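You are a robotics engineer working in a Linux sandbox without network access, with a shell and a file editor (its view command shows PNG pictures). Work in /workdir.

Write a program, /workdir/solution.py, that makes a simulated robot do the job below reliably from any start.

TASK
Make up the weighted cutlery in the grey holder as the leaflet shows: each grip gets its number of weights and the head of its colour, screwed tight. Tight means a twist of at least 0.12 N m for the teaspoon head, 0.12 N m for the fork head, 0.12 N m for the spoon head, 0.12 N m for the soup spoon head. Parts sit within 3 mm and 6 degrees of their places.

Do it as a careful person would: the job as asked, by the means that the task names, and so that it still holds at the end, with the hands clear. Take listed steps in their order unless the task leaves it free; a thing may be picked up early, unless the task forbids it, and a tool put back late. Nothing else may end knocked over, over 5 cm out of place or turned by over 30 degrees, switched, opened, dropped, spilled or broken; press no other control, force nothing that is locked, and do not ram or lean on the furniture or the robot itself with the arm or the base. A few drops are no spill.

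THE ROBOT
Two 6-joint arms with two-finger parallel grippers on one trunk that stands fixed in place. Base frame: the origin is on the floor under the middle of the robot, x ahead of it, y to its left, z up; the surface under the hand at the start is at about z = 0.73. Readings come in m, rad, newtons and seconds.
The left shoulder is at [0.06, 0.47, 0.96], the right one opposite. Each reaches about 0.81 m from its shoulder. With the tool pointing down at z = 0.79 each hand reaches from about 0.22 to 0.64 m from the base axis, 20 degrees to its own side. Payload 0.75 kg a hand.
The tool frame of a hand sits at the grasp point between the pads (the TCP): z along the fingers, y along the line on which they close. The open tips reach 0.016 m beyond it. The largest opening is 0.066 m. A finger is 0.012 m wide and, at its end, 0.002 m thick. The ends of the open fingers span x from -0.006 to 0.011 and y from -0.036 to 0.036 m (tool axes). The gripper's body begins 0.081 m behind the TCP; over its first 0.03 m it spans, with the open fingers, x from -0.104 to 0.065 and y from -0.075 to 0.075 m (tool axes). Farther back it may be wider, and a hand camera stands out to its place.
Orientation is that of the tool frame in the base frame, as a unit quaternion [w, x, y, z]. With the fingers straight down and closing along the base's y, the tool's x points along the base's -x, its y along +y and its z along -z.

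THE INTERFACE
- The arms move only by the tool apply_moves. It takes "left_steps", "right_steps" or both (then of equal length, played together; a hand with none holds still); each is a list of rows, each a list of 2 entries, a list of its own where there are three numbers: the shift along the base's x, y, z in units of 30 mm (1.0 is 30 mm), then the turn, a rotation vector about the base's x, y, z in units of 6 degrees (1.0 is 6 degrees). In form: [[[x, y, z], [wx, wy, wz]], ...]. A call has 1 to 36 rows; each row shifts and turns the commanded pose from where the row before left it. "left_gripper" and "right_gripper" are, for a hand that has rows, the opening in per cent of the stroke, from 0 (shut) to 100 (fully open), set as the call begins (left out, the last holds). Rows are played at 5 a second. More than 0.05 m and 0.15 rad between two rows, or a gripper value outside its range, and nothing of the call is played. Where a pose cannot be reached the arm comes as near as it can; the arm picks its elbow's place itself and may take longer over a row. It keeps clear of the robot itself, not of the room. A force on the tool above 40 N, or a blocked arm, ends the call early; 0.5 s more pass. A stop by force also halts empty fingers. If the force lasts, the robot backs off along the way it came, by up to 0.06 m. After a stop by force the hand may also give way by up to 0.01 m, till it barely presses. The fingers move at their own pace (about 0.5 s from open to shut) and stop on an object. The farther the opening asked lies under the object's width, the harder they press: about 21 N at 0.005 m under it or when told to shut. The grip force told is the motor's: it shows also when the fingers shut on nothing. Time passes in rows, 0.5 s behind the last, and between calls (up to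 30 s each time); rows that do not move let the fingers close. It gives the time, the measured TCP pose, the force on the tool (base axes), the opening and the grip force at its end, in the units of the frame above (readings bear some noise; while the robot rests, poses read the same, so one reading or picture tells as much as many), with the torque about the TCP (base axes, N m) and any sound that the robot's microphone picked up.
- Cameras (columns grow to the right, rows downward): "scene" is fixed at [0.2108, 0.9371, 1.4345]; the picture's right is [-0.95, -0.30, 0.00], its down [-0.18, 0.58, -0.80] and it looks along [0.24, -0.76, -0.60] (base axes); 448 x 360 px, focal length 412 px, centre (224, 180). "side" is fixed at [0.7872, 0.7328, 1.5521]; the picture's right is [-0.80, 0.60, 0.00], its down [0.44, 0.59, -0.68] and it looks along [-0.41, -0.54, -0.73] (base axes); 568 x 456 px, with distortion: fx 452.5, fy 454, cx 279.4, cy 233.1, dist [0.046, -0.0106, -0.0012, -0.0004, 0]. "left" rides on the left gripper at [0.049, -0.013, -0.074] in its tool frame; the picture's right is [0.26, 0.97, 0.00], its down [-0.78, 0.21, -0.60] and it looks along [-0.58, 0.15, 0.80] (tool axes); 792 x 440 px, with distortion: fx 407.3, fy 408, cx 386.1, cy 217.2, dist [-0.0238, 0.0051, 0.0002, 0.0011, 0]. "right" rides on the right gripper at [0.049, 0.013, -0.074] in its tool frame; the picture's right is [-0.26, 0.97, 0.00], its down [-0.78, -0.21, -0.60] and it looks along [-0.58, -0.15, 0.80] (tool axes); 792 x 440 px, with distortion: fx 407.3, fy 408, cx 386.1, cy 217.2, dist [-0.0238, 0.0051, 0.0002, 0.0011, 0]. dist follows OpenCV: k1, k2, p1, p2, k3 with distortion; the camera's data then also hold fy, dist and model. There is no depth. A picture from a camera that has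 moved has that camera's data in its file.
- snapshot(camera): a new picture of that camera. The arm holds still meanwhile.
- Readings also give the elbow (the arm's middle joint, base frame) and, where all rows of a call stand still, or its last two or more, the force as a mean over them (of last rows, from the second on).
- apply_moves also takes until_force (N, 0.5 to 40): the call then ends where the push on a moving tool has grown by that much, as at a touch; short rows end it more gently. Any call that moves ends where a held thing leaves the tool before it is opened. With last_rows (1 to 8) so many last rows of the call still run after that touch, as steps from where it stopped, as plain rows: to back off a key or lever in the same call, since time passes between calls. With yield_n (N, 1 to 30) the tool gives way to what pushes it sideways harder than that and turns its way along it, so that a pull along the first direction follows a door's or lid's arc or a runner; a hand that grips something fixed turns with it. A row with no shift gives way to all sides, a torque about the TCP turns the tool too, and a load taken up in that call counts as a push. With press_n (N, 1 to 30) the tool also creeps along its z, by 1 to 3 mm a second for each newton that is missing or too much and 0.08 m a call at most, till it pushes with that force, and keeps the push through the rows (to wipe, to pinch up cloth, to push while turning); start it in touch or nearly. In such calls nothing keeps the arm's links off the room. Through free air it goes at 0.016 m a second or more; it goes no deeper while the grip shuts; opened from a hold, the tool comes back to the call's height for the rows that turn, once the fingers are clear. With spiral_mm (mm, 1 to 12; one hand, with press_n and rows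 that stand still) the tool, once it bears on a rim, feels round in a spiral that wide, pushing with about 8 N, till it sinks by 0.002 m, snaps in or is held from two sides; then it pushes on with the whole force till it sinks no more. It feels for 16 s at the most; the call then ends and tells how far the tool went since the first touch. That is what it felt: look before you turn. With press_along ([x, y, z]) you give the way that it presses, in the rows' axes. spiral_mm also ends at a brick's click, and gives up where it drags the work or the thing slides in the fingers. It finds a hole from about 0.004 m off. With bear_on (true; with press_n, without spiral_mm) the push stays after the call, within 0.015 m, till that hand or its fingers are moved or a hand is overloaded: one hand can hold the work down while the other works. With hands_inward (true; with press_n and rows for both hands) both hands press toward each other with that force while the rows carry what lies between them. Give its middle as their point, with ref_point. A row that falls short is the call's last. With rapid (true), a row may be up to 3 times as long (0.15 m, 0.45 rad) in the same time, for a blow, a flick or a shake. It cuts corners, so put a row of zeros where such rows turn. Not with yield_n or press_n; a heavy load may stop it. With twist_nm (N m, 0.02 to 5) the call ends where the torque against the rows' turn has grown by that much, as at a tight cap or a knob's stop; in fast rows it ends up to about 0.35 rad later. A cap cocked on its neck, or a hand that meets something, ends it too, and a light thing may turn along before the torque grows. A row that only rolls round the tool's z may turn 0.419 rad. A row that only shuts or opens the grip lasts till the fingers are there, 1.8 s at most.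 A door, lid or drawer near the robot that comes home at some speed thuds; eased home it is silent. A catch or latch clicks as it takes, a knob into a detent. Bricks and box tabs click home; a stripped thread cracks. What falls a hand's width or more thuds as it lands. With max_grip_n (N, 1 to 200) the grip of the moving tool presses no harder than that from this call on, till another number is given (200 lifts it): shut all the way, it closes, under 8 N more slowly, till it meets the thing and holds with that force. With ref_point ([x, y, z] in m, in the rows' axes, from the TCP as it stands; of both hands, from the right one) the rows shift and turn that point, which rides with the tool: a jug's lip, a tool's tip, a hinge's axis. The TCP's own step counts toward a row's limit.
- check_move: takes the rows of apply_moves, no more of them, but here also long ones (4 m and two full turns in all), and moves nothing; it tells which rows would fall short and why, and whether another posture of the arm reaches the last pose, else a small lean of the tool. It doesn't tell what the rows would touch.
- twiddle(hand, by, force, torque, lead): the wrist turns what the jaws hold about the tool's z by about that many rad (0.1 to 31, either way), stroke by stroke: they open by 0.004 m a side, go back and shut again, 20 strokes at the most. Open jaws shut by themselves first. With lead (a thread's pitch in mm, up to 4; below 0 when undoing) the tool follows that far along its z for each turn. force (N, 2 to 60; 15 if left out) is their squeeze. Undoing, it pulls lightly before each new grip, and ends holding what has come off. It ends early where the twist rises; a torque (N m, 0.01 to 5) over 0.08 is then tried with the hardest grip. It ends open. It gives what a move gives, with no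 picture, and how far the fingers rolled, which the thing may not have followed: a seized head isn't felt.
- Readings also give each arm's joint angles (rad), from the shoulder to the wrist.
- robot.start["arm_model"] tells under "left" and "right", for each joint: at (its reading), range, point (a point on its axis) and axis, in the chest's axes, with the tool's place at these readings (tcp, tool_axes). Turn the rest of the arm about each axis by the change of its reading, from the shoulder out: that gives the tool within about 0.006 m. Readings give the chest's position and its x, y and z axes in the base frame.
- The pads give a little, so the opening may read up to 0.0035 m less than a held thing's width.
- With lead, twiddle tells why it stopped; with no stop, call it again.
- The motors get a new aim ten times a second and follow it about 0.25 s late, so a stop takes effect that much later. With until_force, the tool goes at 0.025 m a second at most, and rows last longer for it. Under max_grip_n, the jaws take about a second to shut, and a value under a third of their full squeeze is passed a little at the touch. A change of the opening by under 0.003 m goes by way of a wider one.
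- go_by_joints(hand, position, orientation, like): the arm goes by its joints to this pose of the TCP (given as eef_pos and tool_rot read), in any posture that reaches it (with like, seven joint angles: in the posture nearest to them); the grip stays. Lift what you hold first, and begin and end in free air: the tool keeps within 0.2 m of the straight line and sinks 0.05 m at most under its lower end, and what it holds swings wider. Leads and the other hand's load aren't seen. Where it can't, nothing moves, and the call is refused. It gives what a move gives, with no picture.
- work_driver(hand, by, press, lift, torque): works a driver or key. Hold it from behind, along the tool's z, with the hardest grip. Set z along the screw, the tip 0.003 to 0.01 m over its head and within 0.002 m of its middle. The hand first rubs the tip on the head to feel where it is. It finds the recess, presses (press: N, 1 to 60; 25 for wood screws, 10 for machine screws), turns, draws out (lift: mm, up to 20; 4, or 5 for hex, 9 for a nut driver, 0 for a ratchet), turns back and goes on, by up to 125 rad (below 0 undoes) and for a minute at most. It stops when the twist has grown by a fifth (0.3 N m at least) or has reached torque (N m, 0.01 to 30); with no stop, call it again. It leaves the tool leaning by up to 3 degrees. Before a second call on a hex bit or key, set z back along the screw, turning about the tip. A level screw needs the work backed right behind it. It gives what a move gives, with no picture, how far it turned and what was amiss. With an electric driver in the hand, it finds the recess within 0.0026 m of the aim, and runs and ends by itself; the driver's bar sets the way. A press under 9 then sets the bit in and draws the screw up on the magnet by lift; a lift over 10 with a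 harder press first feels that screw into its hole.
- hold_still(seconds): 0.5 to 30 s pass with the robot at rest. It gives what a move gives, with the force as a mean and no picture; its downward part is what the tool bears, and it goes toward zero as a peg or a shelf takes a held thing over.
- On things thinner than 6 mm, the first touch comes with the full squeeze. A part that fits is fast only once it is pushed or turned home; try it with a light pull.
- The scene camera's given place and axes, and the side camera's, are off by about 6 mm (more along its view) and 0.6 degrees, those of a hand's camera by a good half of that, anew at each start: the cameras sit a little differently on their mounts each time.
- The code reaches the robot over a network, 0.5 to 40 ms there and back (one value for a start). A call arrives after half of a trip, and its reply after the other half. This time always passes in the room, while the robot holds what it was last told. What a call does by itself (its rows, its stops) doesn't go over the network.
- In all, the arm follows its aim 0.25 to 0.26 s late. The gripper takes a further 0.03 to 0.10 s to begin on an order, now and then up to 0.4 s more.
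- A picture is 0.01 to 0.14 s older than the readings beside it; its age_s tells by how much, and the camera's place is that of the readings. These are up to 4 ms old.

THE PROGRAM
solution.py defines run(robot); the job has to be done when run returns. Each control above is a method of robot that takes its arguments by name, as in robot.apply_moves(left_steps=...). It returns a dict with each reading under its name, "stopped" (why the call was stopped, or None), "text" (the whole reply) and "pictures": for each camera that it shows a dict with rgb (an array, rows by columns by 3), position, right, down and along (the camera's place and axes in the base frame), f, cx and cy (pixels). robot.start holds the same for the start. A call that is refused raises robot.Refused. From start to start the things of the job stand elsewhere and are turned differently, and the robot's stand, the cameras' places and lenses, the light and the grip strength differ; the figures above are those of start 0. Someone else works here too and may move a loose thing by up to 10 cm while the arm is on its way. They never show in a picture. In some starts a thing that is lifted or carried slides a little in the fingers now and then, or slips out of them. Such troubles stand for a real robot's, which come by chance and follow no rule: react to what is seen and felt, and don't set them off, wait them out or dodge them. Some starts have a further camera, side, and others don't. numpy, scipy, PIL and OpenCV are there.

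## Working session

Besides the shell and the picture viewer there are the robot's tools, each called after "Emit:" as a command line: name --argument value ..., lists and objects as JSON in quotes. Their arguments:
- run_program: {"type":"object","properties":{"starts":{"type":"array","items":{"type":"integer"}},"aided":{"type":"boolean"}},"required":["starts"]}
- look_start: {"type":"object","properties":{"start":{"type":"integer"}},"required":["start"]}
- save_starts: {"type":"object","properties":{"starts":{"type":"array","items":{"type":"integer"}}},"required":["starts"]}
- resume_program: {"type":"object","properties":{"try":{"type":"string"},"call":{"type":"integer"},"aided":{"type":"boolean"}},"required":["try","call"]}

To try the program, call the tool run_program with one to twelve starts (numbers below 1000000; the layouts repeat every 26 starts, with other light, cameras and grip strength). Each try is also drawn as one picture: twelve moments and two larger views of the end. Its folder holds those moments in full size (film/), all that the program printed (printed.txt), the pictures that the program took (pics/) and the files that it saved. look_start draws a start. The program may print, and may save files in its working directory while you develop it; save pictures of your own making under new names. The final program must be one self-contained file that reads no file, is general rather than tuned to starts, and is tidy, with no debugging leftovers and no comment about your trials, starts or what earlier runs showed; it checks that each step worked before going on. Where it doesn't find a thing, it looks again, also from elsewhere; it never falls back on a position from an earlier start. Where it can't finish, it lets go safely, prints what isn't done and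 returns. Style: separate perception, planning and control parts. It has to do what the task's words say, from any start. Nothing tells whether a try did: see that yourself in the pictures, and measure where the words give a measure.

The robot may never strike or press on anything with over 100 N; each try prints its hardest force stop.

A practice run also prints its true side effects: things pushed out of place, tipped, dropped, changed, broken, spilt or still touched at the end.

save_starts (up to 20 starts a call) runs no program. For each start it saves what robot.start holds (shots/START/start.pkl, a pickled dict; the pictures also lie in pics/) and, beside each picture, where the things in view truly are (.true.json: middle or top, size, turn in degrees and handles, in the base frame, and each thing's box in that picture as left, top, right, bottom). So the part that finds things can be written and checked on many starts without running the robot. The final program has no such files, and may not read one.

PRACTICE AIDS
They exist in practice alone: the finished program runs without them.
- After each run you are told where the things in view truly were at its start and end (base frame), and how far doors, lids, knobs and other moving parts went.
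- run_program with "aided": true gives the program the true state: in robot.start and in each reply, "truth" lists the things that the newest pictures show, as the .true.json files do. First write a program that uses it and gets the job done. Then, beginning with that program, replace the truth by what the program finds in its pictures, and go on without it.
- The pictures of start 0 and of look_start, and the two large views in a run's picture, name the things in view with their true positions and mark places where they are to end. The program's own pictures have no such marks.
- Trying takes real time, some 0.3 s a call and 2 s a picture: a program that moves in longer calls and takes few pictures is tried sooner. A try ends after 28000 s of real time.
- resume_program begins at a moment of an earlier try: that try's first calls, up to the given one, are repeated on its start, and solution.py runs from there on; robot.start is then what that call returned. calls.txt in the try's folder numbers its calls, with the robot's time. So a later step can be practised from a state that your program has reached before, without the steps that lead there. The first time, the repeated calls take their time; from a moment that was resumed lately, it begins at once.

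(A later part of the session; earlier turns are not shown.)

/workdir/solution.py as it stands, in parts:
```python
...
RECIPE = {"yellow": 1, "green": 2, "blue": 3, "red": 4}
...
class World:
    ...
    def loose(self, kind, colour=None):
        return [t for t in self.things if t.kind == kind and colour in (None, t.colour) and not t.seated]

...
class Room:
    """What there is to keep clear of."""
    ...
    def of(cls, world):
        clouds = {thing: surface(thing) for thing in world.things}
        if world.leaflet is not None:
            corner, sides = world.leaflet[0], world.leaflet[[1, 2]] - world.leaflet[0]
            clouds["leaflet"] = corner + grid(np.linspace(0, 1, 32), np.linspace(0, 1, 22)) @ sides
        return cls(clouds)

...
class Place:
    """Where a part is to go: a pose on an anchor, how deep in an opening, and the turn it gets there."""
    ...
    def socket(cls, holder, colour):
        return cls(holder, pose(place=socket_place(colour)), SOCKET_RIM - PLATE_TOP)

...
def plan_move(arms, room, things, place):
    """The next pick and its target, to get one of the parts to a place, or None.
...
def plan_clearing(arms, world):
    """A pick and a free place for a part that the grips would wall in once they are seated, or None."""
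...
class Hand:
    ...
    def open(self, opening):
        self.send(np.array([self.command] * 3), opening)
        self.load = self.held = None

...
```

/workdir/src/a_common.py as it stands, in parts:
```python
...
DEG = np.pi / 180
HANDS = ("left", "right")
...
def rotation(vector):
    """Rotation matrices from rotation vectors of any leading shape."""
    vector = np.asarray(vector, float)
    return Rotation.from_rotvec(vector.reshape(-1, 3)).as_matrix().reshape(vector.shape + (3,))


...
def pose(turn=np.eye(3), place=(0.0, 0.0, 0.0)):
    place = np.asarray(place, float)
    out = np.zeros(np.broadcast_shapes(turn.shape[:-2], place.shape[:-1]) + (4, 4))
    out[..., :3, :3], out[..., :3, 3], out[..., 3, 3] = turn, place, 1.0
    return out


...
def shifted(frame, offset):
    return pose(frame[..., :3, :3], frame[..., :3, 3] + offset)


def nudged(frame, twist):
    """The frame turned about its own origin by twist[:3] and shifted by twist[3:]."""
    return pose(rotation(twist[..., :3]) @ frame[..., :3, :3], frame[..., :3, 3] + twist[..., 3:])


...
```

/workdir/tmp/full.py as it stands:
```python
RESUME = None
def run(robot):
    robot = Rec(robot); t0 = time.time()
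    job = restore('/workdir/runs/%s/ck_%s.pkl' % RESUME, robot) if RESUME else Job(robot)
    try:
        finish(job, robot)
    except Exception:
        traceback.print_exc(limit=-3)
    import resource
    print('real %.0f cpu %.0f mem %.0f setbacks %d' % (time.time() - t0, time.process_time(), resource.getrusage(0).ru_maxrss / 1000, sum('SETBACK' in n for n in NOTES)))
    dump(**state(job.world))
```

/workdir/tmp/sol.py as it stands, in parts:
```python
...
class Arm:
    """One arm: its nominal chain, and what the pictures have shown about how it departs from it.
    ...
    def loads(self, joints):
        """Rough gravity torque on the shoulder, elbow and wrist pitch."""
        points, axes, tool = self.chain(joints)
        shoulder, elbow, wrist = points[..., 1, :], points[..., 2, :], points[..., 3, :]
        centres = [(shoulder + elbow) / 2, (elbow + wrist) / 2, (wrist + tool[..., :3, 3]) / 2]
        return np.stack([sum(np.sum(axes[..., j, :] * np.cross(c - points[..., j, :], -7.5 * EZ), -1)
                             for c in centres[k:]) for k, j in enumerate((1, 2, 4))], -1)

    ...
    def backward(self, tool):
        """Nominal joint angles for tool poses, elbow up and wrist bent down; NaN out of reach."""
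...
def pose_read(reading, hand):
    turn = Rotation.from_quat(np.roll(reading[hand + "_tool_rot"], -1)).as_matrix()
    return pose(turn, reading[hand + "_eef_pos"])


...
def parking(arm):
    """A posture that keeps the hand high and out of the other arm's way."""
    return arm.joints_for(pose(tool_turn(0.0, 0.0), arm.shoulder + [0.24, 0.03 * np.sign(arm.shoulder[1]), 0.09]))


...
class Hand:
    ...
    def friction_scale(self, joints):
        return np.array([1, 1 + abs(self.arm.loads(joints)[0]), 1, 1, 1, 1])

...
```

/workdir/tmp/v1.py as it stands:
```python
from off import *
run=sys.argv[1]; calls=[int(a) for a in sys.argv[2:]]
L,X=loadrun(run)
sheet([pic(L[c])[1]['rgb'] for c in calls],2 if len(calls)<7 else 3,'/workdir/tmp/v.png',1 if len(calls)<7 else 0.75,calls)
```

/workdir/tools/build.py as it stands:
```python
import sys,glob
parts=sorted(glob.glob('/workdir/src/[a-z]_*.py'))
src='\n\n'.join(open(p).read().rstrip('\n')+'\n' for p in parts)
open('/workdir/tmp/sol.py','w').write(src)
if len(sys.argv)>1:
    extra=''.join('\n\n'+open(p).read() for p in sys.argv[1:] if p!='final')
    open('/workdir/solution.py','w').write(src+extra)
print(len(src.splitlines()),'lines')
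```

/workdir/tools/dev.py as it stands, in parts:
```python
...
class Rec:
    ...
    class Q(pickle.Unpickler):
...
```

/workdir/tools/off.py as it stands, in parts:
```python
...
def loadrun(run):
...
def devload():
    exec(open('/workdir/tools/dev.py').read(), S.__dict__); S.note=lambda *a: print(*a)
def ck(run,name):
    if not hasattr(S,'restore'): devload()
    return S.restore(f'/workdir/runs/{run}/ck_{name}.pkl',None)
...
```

```bash
cd /workdir && cat > tmp/s1.py <<'E'
from off import *
import types
devload()
try:
    job,_=ck('008_start22','survey')
except Exception as e:
    import traceback; traceback.print_exc(); raise
w=job.world
for t in w.things: t.end_known=True
arms=list(w.arms.values())
t0=time.time()
print(plan_clearing(arms,w), time.time()-t0)
room=Room.of(w)
for c in RECIPE:
    t0=time.time(); m=plan_move(arms,room,w.loose('grip',c),Place.socket(w.holder,c)); print(c, m and (m[0].arm.hand,m[1].anchor), time.time()-t0)
E
./py tmp/s1.py 2>&1 | tail -20; python3 tools/build.py tools/dev.py tmp/full.py; python3 - <<'E'
import ast,builtins,symtable
src=open('/workdir/solution.py').read()
t=symtable.symtable(src,'s','exec'); G={s.get_name() for s in t.get_symbols() if s.is_assigned() or s.is_imported() or s.is_namespace()}|set(dir(builtins))
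def walk(t):
    for s in t.get_symbols():
        if s.is_global() and s.is_referenced() and s.get_name() not in G: print('undefined',t.get_name(),s.get_name())
    for c in t.get_children(): walk(c)
walk(t)
E
```

```text
(Pick(thing=<sol.Thing object at 0x7f6fe7a84af0>, arm=<sol.Arm object at 0x7f6fe7ac4590>, tool=array([[-0.72,  0.64,  0.26,  0.53],
       [ 0.6 ,  0.77, -0.22,  0.02],
       [-0.34,  0.  , -0.94,  0.76],
       [ 0.  ,  0.  ,  0.  ,  1.  ]]), held=array([[-0.72,  0.6 , -0.34,  0.01],
       [ 0.64,  0.77, -0.  , -0.  ],
       [ 0.26, -0.22, -0.94,  0.02],
       [ 0.  ,  0.  ,  0.  ,  1.  ]]), score=np.float64(0.7957209573308752)), <sol.Place object at 0x7f6fe7a76060>) 3.4238812923431396
yellow ('left', <sol.Thing object at 0x7f6fe7ac4980>) 0.2004847526550293
green ('left', <sol.Thing object at 0x7f6fe7ac4980>) 0.23573541641235352
blue ('left', <sol.Thing object at 0x7f6fe7ac4980>) 0.26212000846862793
red ('left', <sol.Thing object at 0x7f6fe7ac4980>) 0.3750913143157959
2119 lines
```

```bash
cd /workdir && cat > tools/undef.py <<'E'
import builtins,symtable,re
src=open('/workdir/solution.py').read()
t=symtable.symtable(src,'s','exec'); own={s.get_name() for s in t.get_symbols() if s.is_assigned() or s.is_imported() or s.is_namespace()}; G=own|set(dir(builtins))
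def walk(t):
    for s in t.get_symbols():
        if s.is_global() and s.is_referenced() and s.get_name() not in G: print('undefined',t.get_name(),s.get_name())
    for c in t.get_children(): walk(c)
walk(t)
for n in own|set(re.findall(r'def (\w+)',src)):
    if len(re.findall(r'\b'+n+r'\b',src))<2 and n not in('run','reducer_override','persistent_id','persistent_load','__getattr__','__str__'): print('unused',n)
E
python3 tools/undef.py
```

```text
unused aligning
unused os
unused copy
unused wrapped
```

Emit:
run_program --starts '[22,0,3,12]' --aided true

```text
start 22: the program ran to its end; ended at 546 s after 320 calls; force stops 0; side effects: none; picture: runs/012_start22/film.png
truly, at the start (base frame, m): cutlery grip middle [0.288, 0.464, 0.784], turned 11.0 degrees; grip weight middle [0.387, 0.222, 0.74], turned 126.0 degrees; cutlery grip middle [0.347, 0.439, 0.784], turned 170.0 degrees; grip weight middle [0.558, 0.258, 0.74], turned 94.0 degrees; grip weight middle [0.386, 0.013, 0.74], turned -153.0 degrees; cutlery grip middle [0.589, 0.576, 0.784], turned 129.0 degrees; grip weight middle [0.58, 0.139, 0.74], turned 34.0 degrees; grip weight middle [0.394, -0.216, 0.74], turned -42.0 degrees; grip weight middle [0.511, 0.179, 0.74], turned 72.0 degrees; cutlery grip middle [0.501, 0.329, 0.784], turned -103.0 degrees; grip weight middle [0.354, 0.104, 0.74], turned -35.0 degrees; grip weight middle [0.444, 0.498, 0.74], turned -36.0 degrees; grip weight middle [0.533, 0.017, 0.74], turned -93.0 degrees; grip weight middle [0.7, 0.315, 0.74], turned -168.0 degrees; teaspoon head middle [0.662, -0.296, 0.781], turned 0.0 degrees; fork head middle [0.563, -0.115, 0.799], turned -102.0 degrees
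truly, at the end (base frame, m): cutlery grip middle [0.47, 0.174, 0.792], turned 0.0 degrees; cutlery grip middle [0.47, 0.108, 0.792], turned 180.0 degrees; grip weight middle [0.469, 0.107, 0.774], turned 89.0 degrees; grip weight middle [0.386, 0.013, 0.74], turned -153.0 degrees; cutlery grip middle [0.47, 0.042, 0.792], turned 0.0 degrees; grip weight middle [0.471, 0.042, 0.774], turned 37.0 degrees; grip weight middle [0.394, -0.216, 0.74], turned -42.0 degrees; grip weight middle [0.273, 0.081, 0.74], turned 72.0 degrees; cutlery grip middle [0.47, -0.025, 0.792], turned -180.0 degrees; grip weight middle [0.471, 0.043, 0.794], turned 29.0 degrees; grip weight middle [0.292, 0.002, 0.74], turned -133.0 degrees; grip weight middle [0.47, 0.108, 0.754], turned -118.0 degrees; teaspoon head middle [0.662, -0.296, 0.781], turned 0.0 degrees; fork head middle [0.563, -0.115, 0.799], turned -102.0 degrees; spoon head middle [0.3, -0.116, 0.79], turned -147.0 degrees; soup spoon head middle [0.44, -0.142, 0.786], turned 94.0 degrees
Stopped: row 2 steps farther than a row can; nothing moved
Stopped: row 1 steps farther than a row can; nothing moved
Not done: the red grip has 0 of 4 weights; the yellow head is not screwed tight; the green head is not screwed tight; the blue head is not screwed tight; the red head is not screwed tight
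real 937 cpu 85 mem 221 setbacks 2

start 0: the program ran to its end; ended at 1166 s after 463 calls; force stops 0; side effects: none; picture: runs/012_start0/film.png
truly, at the start (base frame, m): cutlery grip middle [0.384, 0.183, 0.784], turned -23.0 degrees; grip weight middle [0.443, -0.228, 0.74], turned -121.0 degrees; cutlery grip middle [0.412, 0.318, 0.784], turned -119.0 degrees; grip weight middle [0.543, 0.236, 0.74], turned 174.0 degrees; grip weight middle [0.664, -0.188, 0.74], turned 42.0 degrees; cutlery grip middle [0.367, 0.127, 0.784], turned 34.0 degrees; grip weight middle [0.318, 0.426, 0.74], turned -53.0 degrees; grip weight middle [0.388, -0.041, 0.74], turned -118.0 degrees; grip weight middle [0.472, 0.529, 0.74], turned 69.0 degrees; cutlery grip middle [0.657, 0.439, 0.784], turned -129.0 degrees; grip weight middle [0.576, -0.228, 0.74], turned 152.0 degrees; grip weight middle [0.579, 0.275, 0.74], turned 40.0 degrees; grip weight middle [0.278, -0.163, 0.74], turned 180.0 degrees; grip weight middle [0.583, 0.157, 0.74], turned 173.0 degrees; teaspoon head middle [0.356, 0.03, 0.781], turned -52.0 degrees; fork head middle [0.561, 0.035, 0.799], turned -84.0 degrees
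truly, at the end (base frame, m): cutlery grip middle [0.47, 0.224, 0.792], turned 90.0 degrees; grip weight middle [0.443, -0.228, 0.74], turned -121.0 degrees; cutlery grip middle [0.469, 0.159, 0.792], turned -180.0 degrees; grip weight middle [0.543, 0.236, 0.74], turned 174.0 degrees; grip weight middle [0.664, -0.188, 0.74], turned 42.0 degrees; cutlery grip middle [0.367, 0.127, 0.784], turned 34.0 degrees; grip weight middle [0.318, 0.426, 0.74], turned -53.0 degrees; grip weight middle [0.388, -0.041, 0.74], turned -118.0 degrees; grip weight middle [0.472, 0.529, 0.74], turned 69.0 degrees; cutlery grip middle [0.657, 0.439, 0.784], turned -129.0 degrees; grip weight middle [0.576, -0.228, 0.74], turned 152.0 degrees; grip weight middle [0.579, 0.275, 0.74], turned 40.0 degrees; grip weight middle [0.278, -0.163, 0.74], turned 180.0 degrees; grip weight middle [0.269, 0.088, 0.74], turned 44.0 degrees; teaspoon head middle [0.349, 0.028, 0.781], turned -52.0 degrees; fork head middle [0.29, -0.035, 0.792], turned 25.0 degrees
Stopped: a step does not come to an end
Not done: the blue grip is not seated; the red grip is not seated; the yellow grip has 0 of 1 weights; the green grip has 0 of 2 weights; the blue grip has 0 of 3 weights; the red grip has 0 of 4 weights; the yellow head is not screwed tight; the green head is not screwed tight; the blue head is not screwed tight; the red head is not screwed tight
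real 2830 cpu 1445 mem 223 setbacks 1

start 3: the program ran to its end; ended at 362 s after 190 calls; force stops 0; side effects: none; picture: runs/012_start3/film.png
truly, at the start (base frame, m): cutlery grip middle [0.476, 0.356, 0.784], turned 144.0 degrees; grip weight middle [0.631, 0.047, 0.74], turned 121.0 degrees; cutlery grip middle [0.57, 0.423, 0.784], turned -64.0 degrees; grip weight middle [0.601, 0.1, 0.74], turned 133.0 degrees; grip weight middle [0.314, -0.223, 0.74], turned -137.0 degrees; cutlery grip middle [0.609, -0.02, 0.784], turned -164.0 degrees; grip weight middle [0.39, 0.056, 0.74], turned -2.0 degrees; grip weight middle [0.271, -0.208, 0.74], turned -46.0 degrees; grip weight middle [0.579, 0.31, 0.74], turned -85.0 degrees; cutlery grip middle [0.556, 0.239, 0.784], turned -24.0 degrees; grip weight middle [0.347, 0.107, 0.74], turned -17.0 degrees; grip weight middle [0.618, 0.23, 0.74], turned 168.0 degrees; grip weight middle [0.422, -0.1, 0.74], turned -77.0 degrees; grip weight middle [0.231, 0.269, 0.74], turned 118.0 degrees; teaspoon head middle [0.358, -0.133, 0.781], turned 46.0 degrees; fork head middle [0.594, -0.136, 0.799], turned -103.0 degrees
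truly, at the end (base frame, m): cutlery grip middle [0.471, 0.174, 0.792], turned 180.0 degrees; grip weight middle [0.336, -0.017, 0.74], turned 47.0 degrees; cutlery grip middle [0.47, 0.108, 0.792], turned -90.0 degrees; grip weight middle [0.274, -0.076, 0.74], turned 43.0 degrees; grip weight middle [0.314, -0.223, 0.74], turned -137.0 degrees; cutlery grip middle [0.609, -0.02, 0.784], turned -164.0 degrees; grip weight middle [0.39, 0.056, 0.74], turned -2.0 degrees; grip weight middle [0.271, -0.208, 0.74], turned -46.0 degrees; grip weight middle [0.579, 0.31, 0.74], turned -85.0 degrees; cutlery grip middle [0.556, 0.239, 0.784], turned -24.0 degrees; grip weight middle [0.347, 0.107, 0.74], turned -17.0 degrees; grip weight middle [0.618, 0.23, 0.74], turned 168.0 degrees; grip weight middle [0.274, 0.164, 0.74], turned 167.0 degrees; grip weight middle [0.231, 0.269, 0.74], turned 118.0 degrees; teaspoon head middle [0.358, -0.133, 0.781], turned 46.0 degrees; fork head middle [0.276, 0.065, 0.792], turned -54.0 degrees
Stopped: row 2 steps farther than a row can; nothing moved
Stopped: row 1 steps farther than a row can; nothing moved
Not done: the blue grip is not seated; the red grip is not seated; the yellow grip has 0 of 1 weights; the green grip has 0 of 2 weights; the blue grip has 0 of 3 weights; the red grip has 0 of 4 weights; the yellow head is not screwed tight; the green head is not screwed tight; the blue head is not screwed tight; the red head is not screwed tight
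real 613 cpu 69 mem 215 setbacks 0

start 12: the program ran to its end; ended at 342 s after 192 calls; force stops 0; side effects: none; picture: runs/012_start12/film.png
truly, at the start (base frame, m): cutlery grip middle [0.48, 0.31, 0.784], turned -62.0 degrees; grip weight middle [0.573, 0.147, 0.74], turned 90.0 degrees; cutlery grip middle [0.332, 0.323, 0.784], turned -168.0 degrees; grip weight middle [0.577, 0.062, 0.74], turned 2.0 degrees; grip weight middle [0.479, -0.304, 0.74], turned -70.0 degrees; cutlery grip middle [0.407, 0.344, 0.784], turned 110.0 degrees; grip weight middle [0.532, 0.228, 0.74], turned 63.0 degrees; grip weight middle [0.373, 0.013, 0.74], turned 79.0 degrees; grip weight middle [0.601, 0.247, 0.74], turned -53.0 degrees; cutlery grip middle [0.309, 0.269, 0.784], turned -89.0 degrees; grip weight middle [0.374, -0.024, 0.74], turned -91.0 degrees; grip weight middle [0.324, 0.151, 0.74], turned 26.0 degrees; grip weight middle [0.309, -0.024, 0.74], turned 79.0 degrees; grip weight middle [0.444, 0.428, 0.74], turned 100.0 degrees; teaspoon head middle [0.365, -0.313, 0.781], turned 42.0 degrees; fork head middle [0.535, -0.098, 0.799], turned -86.0 degrees
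truly, at the end (base frame, m): cutlery grip middle [0.47, 0.174, 0.792], turned -90.0 degrees; grip weight middle [0.573, 0.147, 0.74], turned 90.0 degrees; cutlery grip middle [0.471, 0.108, 0.792], turned -90.0 degrees; grip weight middle [0.577, 0.062, 0.74], turned 2.0 degrees; grip weight middle [0.479, -0.304, 0.74], turned -70.0 degrees; cutlery grip middle [0.471, 0.041, 0.792], turned 90.0 degrees; grip weight middle [0.532, 0.228, 0.74], turned 63.0 degrees; grip weight middle [0.373, 0.013, 0.74], turned 79.0 degrees; grip weight middle [0.601, 0.247, 0.74], turned -53.0 degrees; cutlery grip middle [0.47, -0.024, 0.792], turned 90.0 degrees; grip weight middle [0.374, -0.024, 0.74], turned -91.0 degrees; grip weight middle [0.324, 0.151, 0.74], turned 26.0 degrees; grip weight middle [0.309, -0.024, 0.74], turned 79.0 degrees; grip weight middle [0.444, 0.428, 0.74], turned 100.0 degrees; teaspoon head middle [0.365, -0.313, 0.781], turned 42.0 degrees; fork head middle [0.535, -0.098, 0.799], turned -86.0 degrees
Stopped: things have shifted by the brass weight
Not done: the yellow grip has 0 of 1 weights; the green grip has 0 of 2 weights; the blue grip has 0 of 3 weights; the red grip has 0 of 4 weights; the yellow head is not screwed tight; the green head is not screwed tight; the blue head is not screwed tight; the red head is not screwed tight
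real 609 cpu 69 mem 218 setbacks 9
```

```bash
cd /workdir; cut -c1-200 runs/012_start22/notes.txt
```

```text
[39] CHECKPOINT survey
[39] CLEAR brass weight [0.53 0.02] left lean 20 [0.29 0.  ]
[48] pick brass weight error 0.6204 [-0.21 -0.02  0.1   0.53 -0.15  0.19] width 0.0143
[50] held None
[54] held None
[60] entry 1.4 [ 0.42  0.1   0.16  0.74  1.   -0.9 ]
[61] down [-0.27 -0.34  0.22  1.77 -1.19  1.48] [0.5, -1.6, 2.3]
[62] open []
[64] confirm brass weight True [ 0.   -0.01  0.    0.65  0.97 -0.02]
[64] CLEAR brass weight [0.51 0.18] left lean 0 [0.27 0.08]
[68] SETBACK things have shifted by the brass weight None
[68] CLEAR brass weight [0.51 0.18] left lean 0 [0.27 0.08]
[76] pick brass weight error 0.9399 [-0.27  0.16 -0.04  0.47 -0.78 -0.77] width 0.0143
[78] held None
[82] held None
[88] entry 0.4274 [ 0.38  0.28 -0.2   0.27 -0.34 -1.22]
[89] down [-0.21 -0.28  0.14  2.29 -1.91  0.56] [-0.3, -0.6, 9.7]
[90] open []
[92] confirm brass weight True [-0.03 -0.01 -0.   -0.16  0.87 -0.02]
[92] PLAN yellow grip [0.29 0.46] left lean 10 direct
[100] pick yellow grip error 0.319 [-0.09  0.18  0.48 -0.15 -0.23 -0.77] width 0.0271
[102] held [ 0.35 -0.17 -0.05 -0.91 -0.11 -0.4 ]
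[106] held [ 0.01  0.31 -0.25  0.5  -0.13 -0.13]
[112] entry 3.984 [-0.28 -0.32  0.21  2.59 -2.01  0.4 ]
[113] down [-0.26  0.01  0.12  1.02 -1.    3.4 ] [1.7, -0.6, 1.0]
[114] down [-0.14 -0.1   0.13  1.41 -0.98 -0.69] [0.2, 0.0, 6.1]
[115] open []
[117] confirm yellow grip True [-0.01  0.44  0.18 -0.06 -0.03 -0.38]
[117] CHECKPOINT grip_yellow
[117] PLAN green grip [0.35 0.44] left lean 10 direct
[124] pick green grip error 0.4136 [ 0.27  0.15  0.07 -0.77 -0.79 -0.76] width 0.027
[126] held [-0.24 -0.14  0.24 -0.93  0.38 -0.45]
[130] held [ 0.01  0.17 -0.02  0.24 -0.03 -0.06]
[131] entry 0.4787 [-0.22 -0.18  0.04 -0.22  0.8   0.54]
[132] down [ 0.05  0.15 -0.15 -0.49  0.43 -0.68] [0.8, -0.4, 5.5]
[133] open []
[135] confirm green grip True [-0.07  0.46  0.13 -0.72  0.22 -0.45]
[135] CHECKPOINT grip_green
[135] PLAN blue grip [0.59 0.58] left lean 10 direct
[144] pick blue grip error 0.7483 [-0.19  0.29 -0.09 -1.77 -0.67 -0.33] width 0.027
[146] held [ 0.24 -0.49 -0.02 -1.23 -0.37  0.18]
[150] held [ 0.03  0.19  0.05  0.28 -0.04 -0.05]
[152] entry 0.5746 [ 0.19  0.07 -0.07 -0.46 -0.43  0.08]
[153] down [-0.47 -0.41 -0.08  0.55 -1.5   0.19] [0.1, 0.8, 1.0]
[154] open []
[156] confirm blue grip True [ 0.3  -0.04  0.    0.1   0.31 -0.44]
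[156] CHECKPOINT grip_blue
[156] PLAN red grip [0.5  0.33] left lean 20 direct
[165] pick red grip error 1.104 [-0.04 -0.58  0.28  0.79  0.38  1.11] width 0.0271
[167] held [0.01 0.11 0.12 0.07 0.52 0.23]
[171] held [-0.06  0.07 -0.16  0.06  0.01  0.03]
[177] entry 3.869 [ 0.84  0.52  0.17 -1.38  0.85 -7.29]
[178] down [-0.66 -0.09  0.23 -0.58 -0.8  -0.8 ] [0.9, 0.5, 0.5]
[179] open []
[181] confirm red grip True [ 0.12  0.    0.29 -0.29 -0.25 -0.52]
[181] CHECKPOINT grip_red
[181] PLAN brass weight [0.44 0.5 ] left lean 0 direct
[188] pick brass weight error 1.03 [ 0.23 -0.52 -0.39  0.99  1.89  0.76] width 0.0144
[190] held None
[194] held None
[194] anchor [ 0.1  -0.06 -0.12 -0.07 -0.06 -0.02] [-0.01 -0.02  0.01  0.1  -0.14  0.11]
[195] entry 0.3927 [ 0.16 -0.13 -0.04  0.22 -0.    0.89]
[196] down [ 0.02 -0.21  0.08 -0.81 -0.86 -2.89] [2.2, -1.2, 6.2]
[197] open [': thud']
[198] CHECKPOINT weight_yellow1
[198] PLAN brass weight [0.7  0.32] left lean 38 direct
[206] pick brass weight error 1.115 [-0.15  0.01 -0.08  0.17 -0.99 -0.37] width 0.0144
[208] held [ 0.41 -0.87 -0.3  -0.51  0.15  0.95]
[212] held [ 0.13  0.98 -0.04  0.24  0.01  0.35]
[212] anchor [ 0.08 -0.   -0.04  0.09 -0.01 -0.1 ] [ 0.01 -0.01  0.01 -0.04 -0.03 -0.01]
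[214] entry 0.4153 [-0.13  0.09  0.25  0.3   0.35  0.31]
[215] down [ 0.02 -0.19  0.07  0.91  0.41 -0.24] [0.7, -0.9, 1.8]
[216] open []
[217] CHECKPOINT weight_green1
[217] PLAN brass weight [0.56 0.26] left lean 0 direct
[221] SETBACK things have shifted by the brass weight None
[221] PLAN brass weight [0.56 0.26] left lean 0 direct
[230] pick brass weight error 2.035 [ 0.29  0.3  -0.01 -0.71  0.56 -1.32] width 0.0145
[232] held None
[236] held None
[236] anchor [ 0.16 -0.3  -0.38 -0.1  -0.06 -0.04] [ 0.02 -0.    0.   -0.04  0.   -0.05]
[242] entry 0.4171 [ 0.14  0.19  0.03 -0.06  0.34  0.02]
[243] down [-0.45 -0.48  0.05  1.54 -1.41  2.5 ] [-0.4, 0.2, 1.1]
[244] down [-0.69 -0.7   0.06  1.73 -2.29 -1.51] [5.3, -4.5, 9.2]
[245] open []
[246] CHECKPOINT weight_green2
[246] PLAN brass weight [0.39 0.22] left lean 20 direct
[256] pick brass weight error 0.672 [-0.18  0.41 -0.04  0.04 -0.1  -0.38] width 0.0144
[258] held None
[262] held None
[262] anchor [-0.03  0.12  0.13  0.11  0.04 -0.14] [ 0.01 -0.   -0.01 -0.02  0.13  0.05]
[268] entry 4.191 [ 0.75  0.51 -0.05 -2.62  2.58 -3.36]
[269] down [-0.33 -0.73 -0.01  1.54 -1.66  3.29] [-2.0, 2.8, 2.0]
[270] down [-1.14 -0.84 -0.03  1.65 -3.73 -1.02] [-2.2, 2.6, 1.5]
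[271] open []
[272] CHECKPOINT weight_blue1
[272] PLAN brass weight [0.58 0.14] left lean 10 direct
[280] pick brass weight error 1.037 [-0.28 -0.53 -0.26  2.79 -0.12 -0.13] width 0.0143
[282] held None
[286] held None
[286] anchor [-0.08  0.17  0.11 -0.15 -0.09 -0.08] [-0.    0.    0.    0.03  0.3  -0.06]
[292] entry 3.909 [-0.46 -0.8  -0.18  2.96 -1.46  4.24]
[293] down [-0.23 -0.35  0.09 -0.02  0.6  -3.12] [5.2, -7.1, 8.0]
[294] open []
[295] CHECKPOINT weight_blue2
[295] PLAN brass weight [0.35 0.1 ] left lean 10 direct
[303] pick brass weight error 1.136 [-0.28 -0.26  0.34  0.95 -0.4   0.88] width 0.0143
[305] held None
[309] held None
[309] anchor [-0.12 -0.06 -0.05 -0.17  0.53 -0.09] [ 0.02  0.    0.01  0.01 -0.03  0.31]
[313] entry 0.3417 [ 0.43  0.31 -0.11  0.31  0.09 -0.35]
[314] down [-0.44 -0.45 -0.03  1.99 -1.44 -1.48] [2.1, -2.1, 1.5]
[315] open []
[316] CHECKPOINT weight_blue3
[316] PLAN brass weight [0.27 0.08] right lean 10 direct
```

```bash
cd /workdir && for s in 0 3 12; do echo == $s; grep -v "down\|entry\|held\|open\|anchor" runs/012_start$s/notes.txt | cut -c1-170; done
```

```text
== 0
[39] CHECKPOINT survey
[39] CLEAR green head [0.56 0.03] right lean 46 [ 0.29 -0.04]
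[43] SETBACK things have shifted by the green head None
[43] CLEAR green head [0.56 0.03] right lean 43 [ 0.29 -0.04]
[52] pick green head error 0.7992 [-0.52  0.5  -0.03  0.49  1.4   0.79] width 0.0267
[68] confirm green head True [-0.09 -0.67  0.    0.11 -1.48  1.49]
[68] PLAN yellow grip [0.38 0.18] left lean 10 direct
[78] pick yellow grip error 0.615 [ 0.07 -0.12  0.75  0.1   0.28 -0.79] width 0.027
[91] confirm yellow grip True [ 0.04  0.02 -0.41 -0.05 -0.03 -0.37]
[91] CHECKPOINT grip_yellow
[91] PLAN green grip [0.41 0.31] left lean 10 direct
[101] pick green grip error 0.5632 [ 0.05 -0.13 -0.11 -0.17  0.33 -0.66] width 0.0273
[112] confirm green grip True [-0.   -0.08  0.02 -0.27  0.37 -0.48]
[112] CHECKPOINT grip_green
[112] PLAN yellow head [0.36 0.02] right lean 46 [0.35 0.02]
[120] pick yellow head error 1.032 [ 0.08 -0.18 -0.13 -0.57  0.71  0.4 ] width 0.0265
[131] confirm yellow head True [-0.55 -0.54  0.    0.62 -0.86  1.22]
[131] PLAN brass weight [0.58 0.15] left lean 10 [0.27 0.08]
[140] pick brass weight error 0.6226 [-0.02  0.48  0.35 -1.22  0.97 -0.38] width 0.0145
[156] confirm brass weight True [ 0.   -0.    0.    1.07  0.72 -0.02]
[156] PLAN yellow head [0.35 0.02] right lean 50 [0.35 0.02]
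[166] pick yellow head error 0.4807 [-0.09  0.16  0.31 -0.12 -0.09  0.18] width 0.0267
[181] confirm yellow head True [-0.74 -0.25  0.    0.39 -0.8   1.12]
[181] PLAN yellow head [0.35 0.02] right lean 45 [0.35 0.02]
[190] pick yellow head error 0.1793 [0.01 0.07 0.2  0.29 0.7  0.58] width 0.0271
[199] confirm yellow head True [-0.69 -0.37  0.    0.44 -1.28  1.27]
[199] PLAN yellow head [0.35 0.02] right lean 45 [0.35 0.02]
[208] pick yellow head error 0.5501 [ 0.27 -0.2   0.09  1.44  0.57 -0.26] width 0.0266
[219] confirm yellow head True [-0.68 -0.26  0.    0.13 -0.81  1.31]
[219] PLAN yellow head [0.35 0.02] right lean 45 [0.35 0.02]
[229] pick yellow head error 0.8314 [-0.15  0.3   0.4  -0.01  0.62 -0.11] width 0.0268
[241] confirm yellow head True [-0.69 -0.45  0.    0.2  -0.92  1.33]
[241] PLAN yellow head [0.35 0.02] right lean 45 [0.35 0.02]
[251] pick yellow head error 1.815 [ 0.26  0.31  0.11 -1.67  0.86 -0.35] width 0.0264
[265] confirm yellow head True [-0.71 -0.32  0.    0.11 -0.97  1.26]
[265] PLAN yellow head [0.35 0.02] right lean 45 [0.35 0.02]
[273] pick yellow head error 0.8076 [-0.23  0.21  0.52  0.13  0.11  0.37] width 0.0262
[287] confirm yellow head True [-0.94 -0.39  0.    1.31 -0.75  1.42]
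[287] PLAN yellow head [0.35 0.02] right lean 45 [0.35 0.02]
[296] pick yellow head error 4.227 [-0.43  0.45  0.25 -0.38 -2.72 -2.7 ] width 0.0262
[310] confirm yellow head True [-0.88 -0.24  0.   -0.04 -0.85  1.27]
[310] PLAN yellow head [0.35 0.02] right lean 45 [0.35 0.02]
[320] pick yellow head error 3.366 [ 0.3  -0.15 -0.22  2.62  2.43  1.39] width 0.0268
[333] confirm yellow head True [-0.74 -0.23  0.    0.13 -1.07  1.35]
[333] PLAN yellow head [0.35 0.02] right lean 45 [0.35 0.02]
[340] pick yellow head error 0.5366 [-0.16  0.16  0.27  0.44 -0.29 -0.56] width 0.0267
[351] confirm yellow head True [-0.83 -0.24  0.    0.02 -0.29  1.31]
[351] PLAN yellow head [0.35 0.02] right lean 45 [0.35 0.02]
[359] pick yellow head error 0.9695 [-0.19  0.12  0.4  -0.05  0.49 -0.85] width 0.0266
[373] confirm yellow head True [-0.62 -0.64  0.    0.28 -0.23  1.31]
[373] PLAN yellow head [0.35 0.02] right lean 45 [0.35 0.02]
[382] pick yellow head error 1.559 [-0.3   0.03  0.11 -0.49 -1.11 -1.56] width 0.0265
[398] confirm yellow head True [-0.92 -0.3   0.   -0.39  0.17  1.24]
[398] PLAN yellow head [0.35 0.02] right lean 45 [0.35 0.02]
[406] pick yellow head error 0.9324 [-0.14  0.43  0.32 -0.31 -0.5  -0.39] width 0.0267
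[417] confirm yellow head True [-0.63 -0.47  0.    0.07 -0.24  1.44]
[417] PLAN yellow head [0.35 0.02] right lean 45 [0.35 0.02]
[425] pick yellow head error 0.3456 [ 0.08  0.1  -0.19 -0.14  0.36 -0.12] width 0.0265
[439] confirm yellow head True [-0.76 -0.37  0.    0.32 -0.7   1.34]
[439] PLAN yellow head [0.35 0.02] right lean 45 [0.35 0.02]
[447] pick yellow head error 0.8231 [ 0.04  0.01  0.23 -0.14  0.46  1.08] width 0.0264
[461] confirm yellow head True [-0.84 -0.56  0.    0.31 -1.12  1.26]
== 3
[39] CHECKPOINT survey
[39] CLEAR brass weight [0.62 0.05] left lean 38 [ 0.33 -0.02]
[46] pick brass weight error 0.7277 [ 0.12  0.17 -0.06  0.   -0.74 -0.1 ] width 0.0145
[62] confirm brass weight True [-0.    0.01  0.    1.15  1.63  0.01]
[62] PLAN yellow grip [0.47 0.36] left lean 10 direct
[71] pick yellow grip error 0.6104 [-0.17  0.62 -0.13 -0.98 -0.12 -0.09] width 0.027
[83] confirm yellow grip True [-0.2   0.97 -0.09 -0.06 -0.02 -0.41]
[83] CHECKPOINT grip_yellow
[83] PLAN green grip [0.57 0.42] left lean 10 direct
[90] pick green grip error 0.7936 [ 0.06 -0.07  0.01  1.27 -0.35 -0.4 ] width 0.0271
[105] confirm green grip True [-0.12  0.64  0.13 -0.75  0.19 -0.48]
[105] CHECKPOINT grip_green
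[105] PLAN green head [ 0.59 -0.14] right lean 46 [0.27 0.06]
[117] pick green head error 1.714 [ 0.42  0.07 -0.22  1.54  0.6   0.52] width 0.0266
[133] confirm green head True [-0.33 -0.39 -0.   -0.14  0.57  1.3 ]
[133] PLAN brass weight [0.6 0.1] left lean 20 [ 0.27 -0.08]
[143] pick brass weight error 1.028 [ 0.14  0.1   0.29  1.2   0.31 -1.05] width 0.0145
[159] confirm brass weight True [ 0.01 -0.    0.    0.05  1.88  0.  ]
[159] PLAN brass weight [ 0.42 -0.1 ] left lean 30 [0.27 0.16]
[169] pick brass weight error 0.9663 [-0.38 -0.07 -0.26 -0.33 -2.23  0.52] width 0.0145
[185] confirm brass weight True [-0.   -0.   -0.    2.08  0.82  0.03]
[185] PLAN brass weight [0.39 0.05] right lean 20 [ 0.45 -0.16]
== 12
[39] CHECKPOINT survey
[39] PLAN yellow grip [0.48 0.31] left lean 10 direct
[45] pick yellow grip error 0.5099 [-0.06 -0.41 -0.1  -0.17  0.53 -0.09] width 0.0269
[62] confirm yellow grip True [-0.14  0.57  0.02 -0.06 -0.01 -0.16]
[62] CHECKPOINT grip_yellow
[62] PLAN green grip [0.34 0.32] left lean 10 direct
[69] pick green grip error 0.7556 [-0.26 -0.21 -0.42 -0.79 -0.33 -0.1 ] width 0.027
[84] confirm green grip True [-0.    0.22  0.45 -0.07  0.19 -0.18]
[84] CHECKPOINT grip_green
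[84] PLAN blue grip [0.41 0.34] left lean 10 direct
[95] pick blue grip error 0.6949 [-0.13 -0.23 -0.09  0.76  0.25  0.16] width 0.027
[112] confirm blue grip True [-0.05  0.35  0.22 -0.21 -0.38 -0.22]
[112] CHECKPOINT grip_blue
[112] PLAN red grip [0.31 0.27] left lean 30 direct
[122] pick red grip error 0.9392 [-0.1   0.14  0.25 -0.56  0.62  0.6 ] width 0.0271
[126] STOP out of reach
[126] SETBACK the arm was stopped on its way [ 0.47 -0.02  0.95]
[140] confirm red grip True [ 0.   -0.01  0.07  0.11 -0.28 -0.01]
[148] PLAN red grip [0.29 0.06] right lean 10 direct
[157] pick red grip error 1.096 [ 0.11 -0.17  0.25  0.86  0.51  1.74] width 0.027
[169] confirm red grip True [-0.44 -0.04 -0.12 -0.51 -0.72 -0.28]
[169] CHECKPOINT grip_red
[169] PLAN brass weight [0.45 0.43] left lean 0 direct
[174] SETBACK things have shifted by the brass weight None
[174] PLAN brass weight [0.45 0.43] left lean 0 direct
[176] SETBACK things have shifted by the brass weight None
[176] PLAN brass weight [0.45 0.43] left lean 0 direct
[178] SETBACK things have shifted by the brass weight None
[178] PLAN brass weight [0.45 0.43] left lean 0 direct
[180] SETBACK things have shifted by the brass weight None
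[180] PLAN brass weight [0.45 0.43] left lean 0 direct
[182] SETBACK things have shifted by the brass weight None
[182] PLAN brass weight [0.45 0.43] left lean 0 direct
[184] SETBACK things have shifted by the brass weight None
[184] PLAN brass weight [0.45 0.43] left lean 0 direct
[186] SETBACK things have shifted by the brass weight None
[186] PLAN brass weight [0.45 0.43] left lean 0 direct
[188] SETBACK things have shifted by the brass weight None
[188] PLAN brass weight [0.45 0.43] left lean 0 direct
```

```bash
cd /workdir && tail -8 runs/012_start22/calls.txt | cut -c1-300; tail -8 runs/012_start3/calls.txt | cut -c1-300; cat > tmp/s2.py <<'E'
from off import *
for run in ('012_start22','012_start3'):
    L,X=loadrun(run)
    for i in range(len(L)-5,len(L)):
        l=L[i]; print(i,l['call'],{k:(len(v) if 'steps' in k else v) for k,v in l['kw'].items()}, l['stopped'])
        for h in HANDS: print('   ',h,np.array(l[h+'_eef_pos'])*1000,np.array(l[h+'_joint angles']))
L,X=loadrun('012_start12')
for i in range(123,129):
    l=L[i]; print(i,l['call'],{k:(len(v) if 'steps' in k else v) for k,v in l['kw'].items()}, l['stopped'], np.array(l['left_joint angles']))
print(L[126]['text'])
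E
./py tmp/s2.py
```

```text
311 529.0 s apply_moves
312 530.4 s apply_moves
313 531.7 s apply_moves
314 533.2 s apply_moves
315 534.6 s apply_moves
316 536.4 s apply_moves
317 541.4 s apply_moves
318 545.8 s apply_moves
181 343.1 s apply_moves
182 344.5 s apply_moves
183 345.8 s apply_moves
184 347.1 s apply_moves
185 347.2 s snapshot
186 351.1 s apply_moves
187 357.3 s apply_moves
188 361.7 s apply_moves
314 apply_moves {'left_steps': 5} None
    left [471.9  39.1 864.5] [ 0.84  0.86  0.    0.88 -0.09  1.23  0.43]
    right [ 302.7 -490.8 1064.3] [-0.14 -0.39  0.    1.95  0.06  1.58 -0.14]
315 apply_moves {'left_steps': 3, 'left_gripper': 51.515151515151516} None
    left [471.8  39.3 864.1] [ 0.84  0.86  0.    0.88 -0.09  1.23  0.43]
    right [ 302.7 -490.8 1064.3] [-0.14 -0.39  0.    1.95  0.06  1.58 -0.14]
316 apply_moves {'left_steps': 6} None
    left [471.   40.6 901.2] [ 0.84  0.81  0.    0.84 -0.09  1.3   0.43]
    right [ 302.7 -490.8 1064.3] [-0.14 -0.39  0.    1.95  0.06  1.58 -0.14]
317 apply_moves {'left_steps': 19} None
    left [ 303.3  499.  1063.9] [-0.13 -0.39  0.    1.95  0.02  1.55 -0.22]
    right [ 302.7 -490.8 1064.3] [-0.14 -0.39  0.    1.95  0.06  1.58 -0.14]
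318 apply_moves {'right_steps': 19, 'right_gripper': 51.515151515151516} None
    left [ 302.7  498.7 1063.6] [-0.13 -0.4   0.    1.96  0.02  1.55 -0.22]
    right [272.6  63.3 885.6] [ 1.13  0.8   0.    0.93  0.19  1.32 -0.64]
184 apply_moves {'left_steps': 4} None
    left [287.5 163.2 780.8] [ 0.74  0.65  0.    1.7   0.41  1.2  -2.61]
    right [ 305.  -499.6 1058.7] [-0.11 -0.39  0.    1.97 -0.01  1.53 -0.13]
185 snapshot {'camera': 'left'} None
    left [287.5 163.2 780.8] [ 0.74  0.65  0.    1.7   0.41  1.2  -2.61]
    right [ 305.  -499.6 1058.7] [-0.11 -0.39  0.    1.97 -0.01  1.53 -0.13]
186 apply_moves {'left_steps': 6} None
    left [289.1 161.5 905.4] [ 0.74  0.42  0.    1.61  0.39  1.5  -2.49]
    right [ 305.  -499.6 1058.7] [-0.11 -0.39  0.    1.97 -0.01  1.53 -0.13]
187 apply_moves {'left_steps': 28} None
    left [ 304.5  496.4 1055. ] [-0.13 -0.37  0.    1.96  0.02  1.56 -0.14]
    right [ 305.  -499.6 1058.7] [-0.11 -0.39  0.    1.97 -0.01  1.53 -0.13]
188 apply_moves {'right_steps': 19, 'right_gripper': 51.515151515151516} None
    left [ 304.   496.5 1054.8] [-0.13 -0.37  0.    1.96  0.02  1.56 -0.14]
    right [374.5  42.2 879.6] [ 1.02  0.72  0.    1.12  0.02  0.95 -0.04]
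123 apply_moves {'left_steps': 4} None [ 0.84  0.35  0.    1.94 -0.27  1.3   2.65]
124 snapshot {'camera': 'left'} None [ 0.84  0.35  0.    1.94 -0.27  1.3   2.65]
125 apply_moves {'left_steps': 6} None [ 0.84  0.15  0.    1.76 -0.26  1.66  2.52]
126 apply_moves {'left_steps': 35} None [ 0.74  1.05  0.    0.26  0.41  1.54 -0.6 ]
127 apply_moves {'left_steps': 1} None [ 0.74  1.03  0.    0.27  0.41  1.55 -0.6 ]
128 apply_moves {'left_steps': 11} None [ 0.88 -0.06  0.    2.02  0.49  0.8  -0.86]
time: 244.5
left_eef_pos: [0.4706, -0.0177, 0.9608]
left_tool_rot: [0.128, 0.623, 0.742, -0.211]
left_force: [-3.4, 2.3, -0.4]
left_torque: [-0.04, -0.14, 0.11]
left_grip_width: 0.0271
left_grip_force: 29.0
left_joint angles: [0.745, 1.049, 0.0, 0.258, 0.408, 1.543, -0.604]
left_elbow: [0.275, 0.2747, 1.0589]
left hand out of reach, approached as far as the arm can: row 34 (row 34: the arm is stretched; short by 0.006 m and 0.07 rad)
right_eef_pos: [0.297, -0.5004, 1.0624]
right_tool_rot: [0.004, 0.025, 1.0, -0.012]
right_force: [0.3, -0.3, 0.3]
right_torque: [-0.01, -0.02, 0.03]
right_grip_width: 0.0659
right_grip_force: 0.0
right_joint angles: [-0.108, -0.403, 0.0, 1.965, -0.024, 1.571, -0.061]
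right_elbow: [-0.0031, -0.4654, 1.2603]
left joints allow a turn about the tool's z of: [2.443, -3.665]
chest position: [-0.0001, -0.0, 0.9601]
chest axes: [[1.0, 0.0, 0.0], [0.0, 1.0, 0.0], [0.0, 0.0, 1.0]]
```

```bash
cd /workdir && ./py tmp/v1.py 012_start12 172 174 176 188
```

```text
Traceback (most recent call last):
  File "/workdir/tmp/v1.py", line 4, in <module>
    sheet([pic(L[c])[1]['rgb'] for c in calls],2 if len(calls)<7 else 3,'/workdir/tmp/v.png',1 if len(calls)<7 else 0.75,calls)
           ~~~^^^^^^
  File "/workdir/tools/off.py", line 48, in pic
    (c,p),=l['pictures'].items()
    ^^^^^^
ValueError: not enough values to unpack (expected 1, got 0)
```

```bash
cd /workdir && cat > tmp/s3.py <<'E'
from off import *
import matplotlib; matplotlib.use('Agg'); import matplotlib.pyplot as plt
E
./py tmp/s3.py; cat > tmp/s3.py <<'E'
from off import *
devload()
for run in ('012_start22','012_start3','012_start12','012_start0'):
    job,_=ck(run,'survey')
    for a,h in job.hands.items(): print(run,a.hand,'band',h.band*1000,'scale at park',h.friction_scale(parking(a))[1], 'offset',h.offset*S.U)
a=job.arms[0]
for q in ([0.84,0.86,0.88,-.09,1.23,.43],[0.74,0.65,1.7,.41,1.2,0]): print(a.loads(np.array(q)))
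E
./py tmp/s3.py; cat tmp/m3.py
```

```text
012_start22 left band [0.   2.26 1.86 3.   4.99 0.25] scale at park 3.2927476714328896 offset [ 1.41 -0.2  -0.75 -1.93  0.71 14.63]
012_start22 right band [3.   2.73 7.35 0.55 0.84 2.  ] scale at park 3.3258527424148143 offset [ 2.21 -0.2  -0.18  0.24  0.94 -0.64]
012_start3 left band [2.2  1.28 8.   0.81 0.   2.  ] scale at park 3.319719397758985 offset [-0.92 -0.94 -0.28  1.38  1.96  3.16]
012_start3 right band [1.89 2.68 4.83 2.49 4.86 0.  ] scale at park 3.3228398623226165 offset [ 1.68  0.11 -0.05  0.07  0.18 -0.28]
012_start12 left band [1.49 2.38 1.01 0.82 5.4  2.  ] scale at park 3.2858162923104453 offset [ 1.74  0.98  0.71  0.67 -2.83 10.52]
012_start12 right band [1.72 1.75 8.   2.96 0.6  2.  ] scale at park 3.2838112036841096 offset [ 2.01 -0.62  0.2  -0.44 -0.03  6.97]
012_start0 left band [0.19 1.54 6.98 3.5  4.69 0.77] scale at park 3.252049717439263 offset [ 1.    1.06  0.71 -1.52  0.5   2.83]
012_start0 right band [0.37 1.43 6.65 4.02 3.38 0.  ] scale at park 3.3295043919622223 offset [ 1.82  0.24 -0.09  0.47 -0.8   4.49]
[8.45 3.46 0.13]
[ 6.44  2.14 -0.31]
from off import *
def commands(L,arms):
    cmd={h:pose_read(L[0],h) for h in HANDS}; out=[]
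    for i,l in enumerate(L):
        if l['call']=='apply_moves':
            for h in HANDS:
                rows=l['kw'].get(h+'_steps')
                if rows is None: continue
                for s,t in rows: cmd[h]=nudged(cmd[h],np.r_[np.array(t)*6*DEG,np.array(s)*.03])
                out.append((i,h,cmd[h].copy(),len(rows)))
                if l['stopped'] or 'out of reach' in l['text']: cmd[h]=pose_read(l,h)
    return out
if __name__=='__main__':
    run=sys.argv[1]; a,b=int(sys.argv[2]),int(sys.argv[3])
    L,X=loadrun(run); arms={h:Arm(h,L[0]) for h in HANDS}; prev={}
    np.set_printoptions(precision=1)
    for i,h,c,n in commands(L,arms):
        A=arms[h]; qc=A.backward(c); qm=A.backward(pose_read(L[i],h))
        if a<=i<=b and h in prev:
            print(i,h[0],n,'dcmd',(qc-prev[h][0])*1e3,'dmeas',(qm-prev[h][1])*1e3,'lag',(qc-qm)*1e3,'F',np.array(L[i][h+'_force']),L[i]['stopped'] or '')
        prev[h]=(qc,qm)Traceback (most recent call last):
  File "/workdir/tmp/s3.py", line 2, in <module>
    import matplotlib; matplotlib.use('Agg'); import matplotlib.pyplot as plt
    ^^^^^^^^^^^^^^^^^
ModuleNotFoundError: No module named 'matplotlib'
```

```bash
cd /workdir && cat > tmp/s4.py <<'E'
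from off import *
from scipy.optimize import least_squares
def data(run,h):
    L,X=loadrun(run); A=Arm(h,L[0]); cmd=pose_read(L[0],h); D=[]; q0=A.backward(cmd); way=np.zeros(6); prevq=q0
    for i,l in enumerate(L):
        rows=l['kw'].get(h+'_steps') if l['call']=='apply_moves' else None
        if rows is None: continue
        if l['stopped'] or 'out of reach' in l['text']: break
        path=[]
        for s,t in rows: cmd=nudged(cmd,np.r_[np.array(t)*6*DEG,np.array(s)*.03]); path.append(cmd)
        rest=0
        for s,t in rows[::-1]:
            if np.abs(np.r_[s,t]).max()>1e-9: break
            rest+=1
        D.append(dict(i=i,path=np.array(path),q=A.backward(pose_read(l,h)),rest=rest,F=np.array(l[h+'_force']),T=np.array(l[h+'_torque']),g=l[h+'_grip_force']))
    return A,q0,D
def play(A,q0,D,x):
    d=x[:6]*1e-3; b0,b1,sag=x[6:12]*1e-3,x[12:15]*1e-3,x[15:18]*1e-3
    q=q0.copy(); out=[]
    allp=np.concatenate([e['path'] for e in D]); Q=A.backward(shifted(allp@pose(rotation(d[:3])),d[3:])); Ld=A.loads(Q)
    B=np.tile(b0,(len(Q),1)); B[:,[1,2,4]]+=b1*np.abs(Ld); C=Q.copy(); C[:,[1,2,4]]+=sag*Ld
    k=0
    for e in D:
        for _ in e['path']:
            q=np.clip(q,C[k]-B[k],C[k]+B[k]); k+=1
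        out.append(e['q']-q); q=e['q'].copy()
    return np.array(out)
if __name__=='__main__':
  np.set_printoptions(precision=1)
  for run,h in (('012_start22','left'),('012_start3','left'),('012_start12','left'),('012_start0','left'),('012_start0','right')):
    A,q0,D=data(run,h); D=D[:200]; ok=np.array([e['rest']>=2 for e in D])
    x0=np.r_[np.zeros(6),2,5,3,3,3,1,1,0,0,0,0,0.]
    r=least_squares(lambda x: play(A,q0,D,x)[ok].ravel()*1e3,x0,loss='soft_l1',f_scale=1.5,diff_step=None,x_scale=1,max_nfev=25)
    res=play(A,q0,D,r.x)[ok]*1e3
    print(run,h,'start',r.x[:6],'b0',r.x[6:12],'b1',r.x[12:15],'sag',r.x[15:18],'mad',np.median(np.abs(res),0),'p90',np.percentile(np.abs(res),90,0))
E
./py tmp/s4.py
```

```text
012_start22 left start [  5.3 -16.5  -0.3   1.3   0.1   6.8] b0 [2.4 3.8 1.1 3.3 3.7 2.6] b1 [ 1.6  2.2 -4.9] sag [3.  2.3 1.8] mad [0.8 1.4 2.6 2.  3.4 2.4] p90 [2.3 5.5 9.5 6.9 8.2 7. ]
012_start3 left start [17.  -6.4 -1.1 -0.8 -0.5  7. ] b0 [ 2.3 -0.2  3.9  2.   2.6  2.4] b1 [ 2.1  1.  -0.9] sag [2.9 1.8 2.9] mad [0.9 1.6 2.3 2.1 2.7 3. ] p90 [2.8 4.2 8.1 6.7 9.5 8.4]
012_start12 left start [ 12.8 -13.2  -2.5   2.   -0.8   7.2] b0 [3.9 5.  7.3 2.9 4.1 3.5] b1 [ 1.5  0.1 -0.6] sag [ 2.6  3.2 -3.9] mad [1.3 1.4 1.7 1.7 2.7 2.2] p90 [4.3 4.8 8.3 4.  8.8 8.1]
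012_start0 left start [ 11.3 -17.5  -2.6   2.   -0.3   8.4] b0 [1.8 3.7 4.5 2.3 3.3 2. ] b1 [1.4 0.6 9.7] sag [ 3.   2.8 -5.7] mad [1.  1.4 3.1 1.9 2.8 1.6] p90 [ 3.1  4.9 10.4  4.6  8.8  5.2]
012_start0 right start [-16.3 -12.4   0.9   0.5   0.3   7.6] b0 [3.1 0.8 7.2 3.  0.5 2.7] b1 [ 1.9  0.8 11.8] sag [ 2.8  1.9 -3.9] mad [0.8 2.1 4.1 2.3 2.7 3.2] p90 [ 2.5  5.8 11.9  6.1  7.4  8.1]
```

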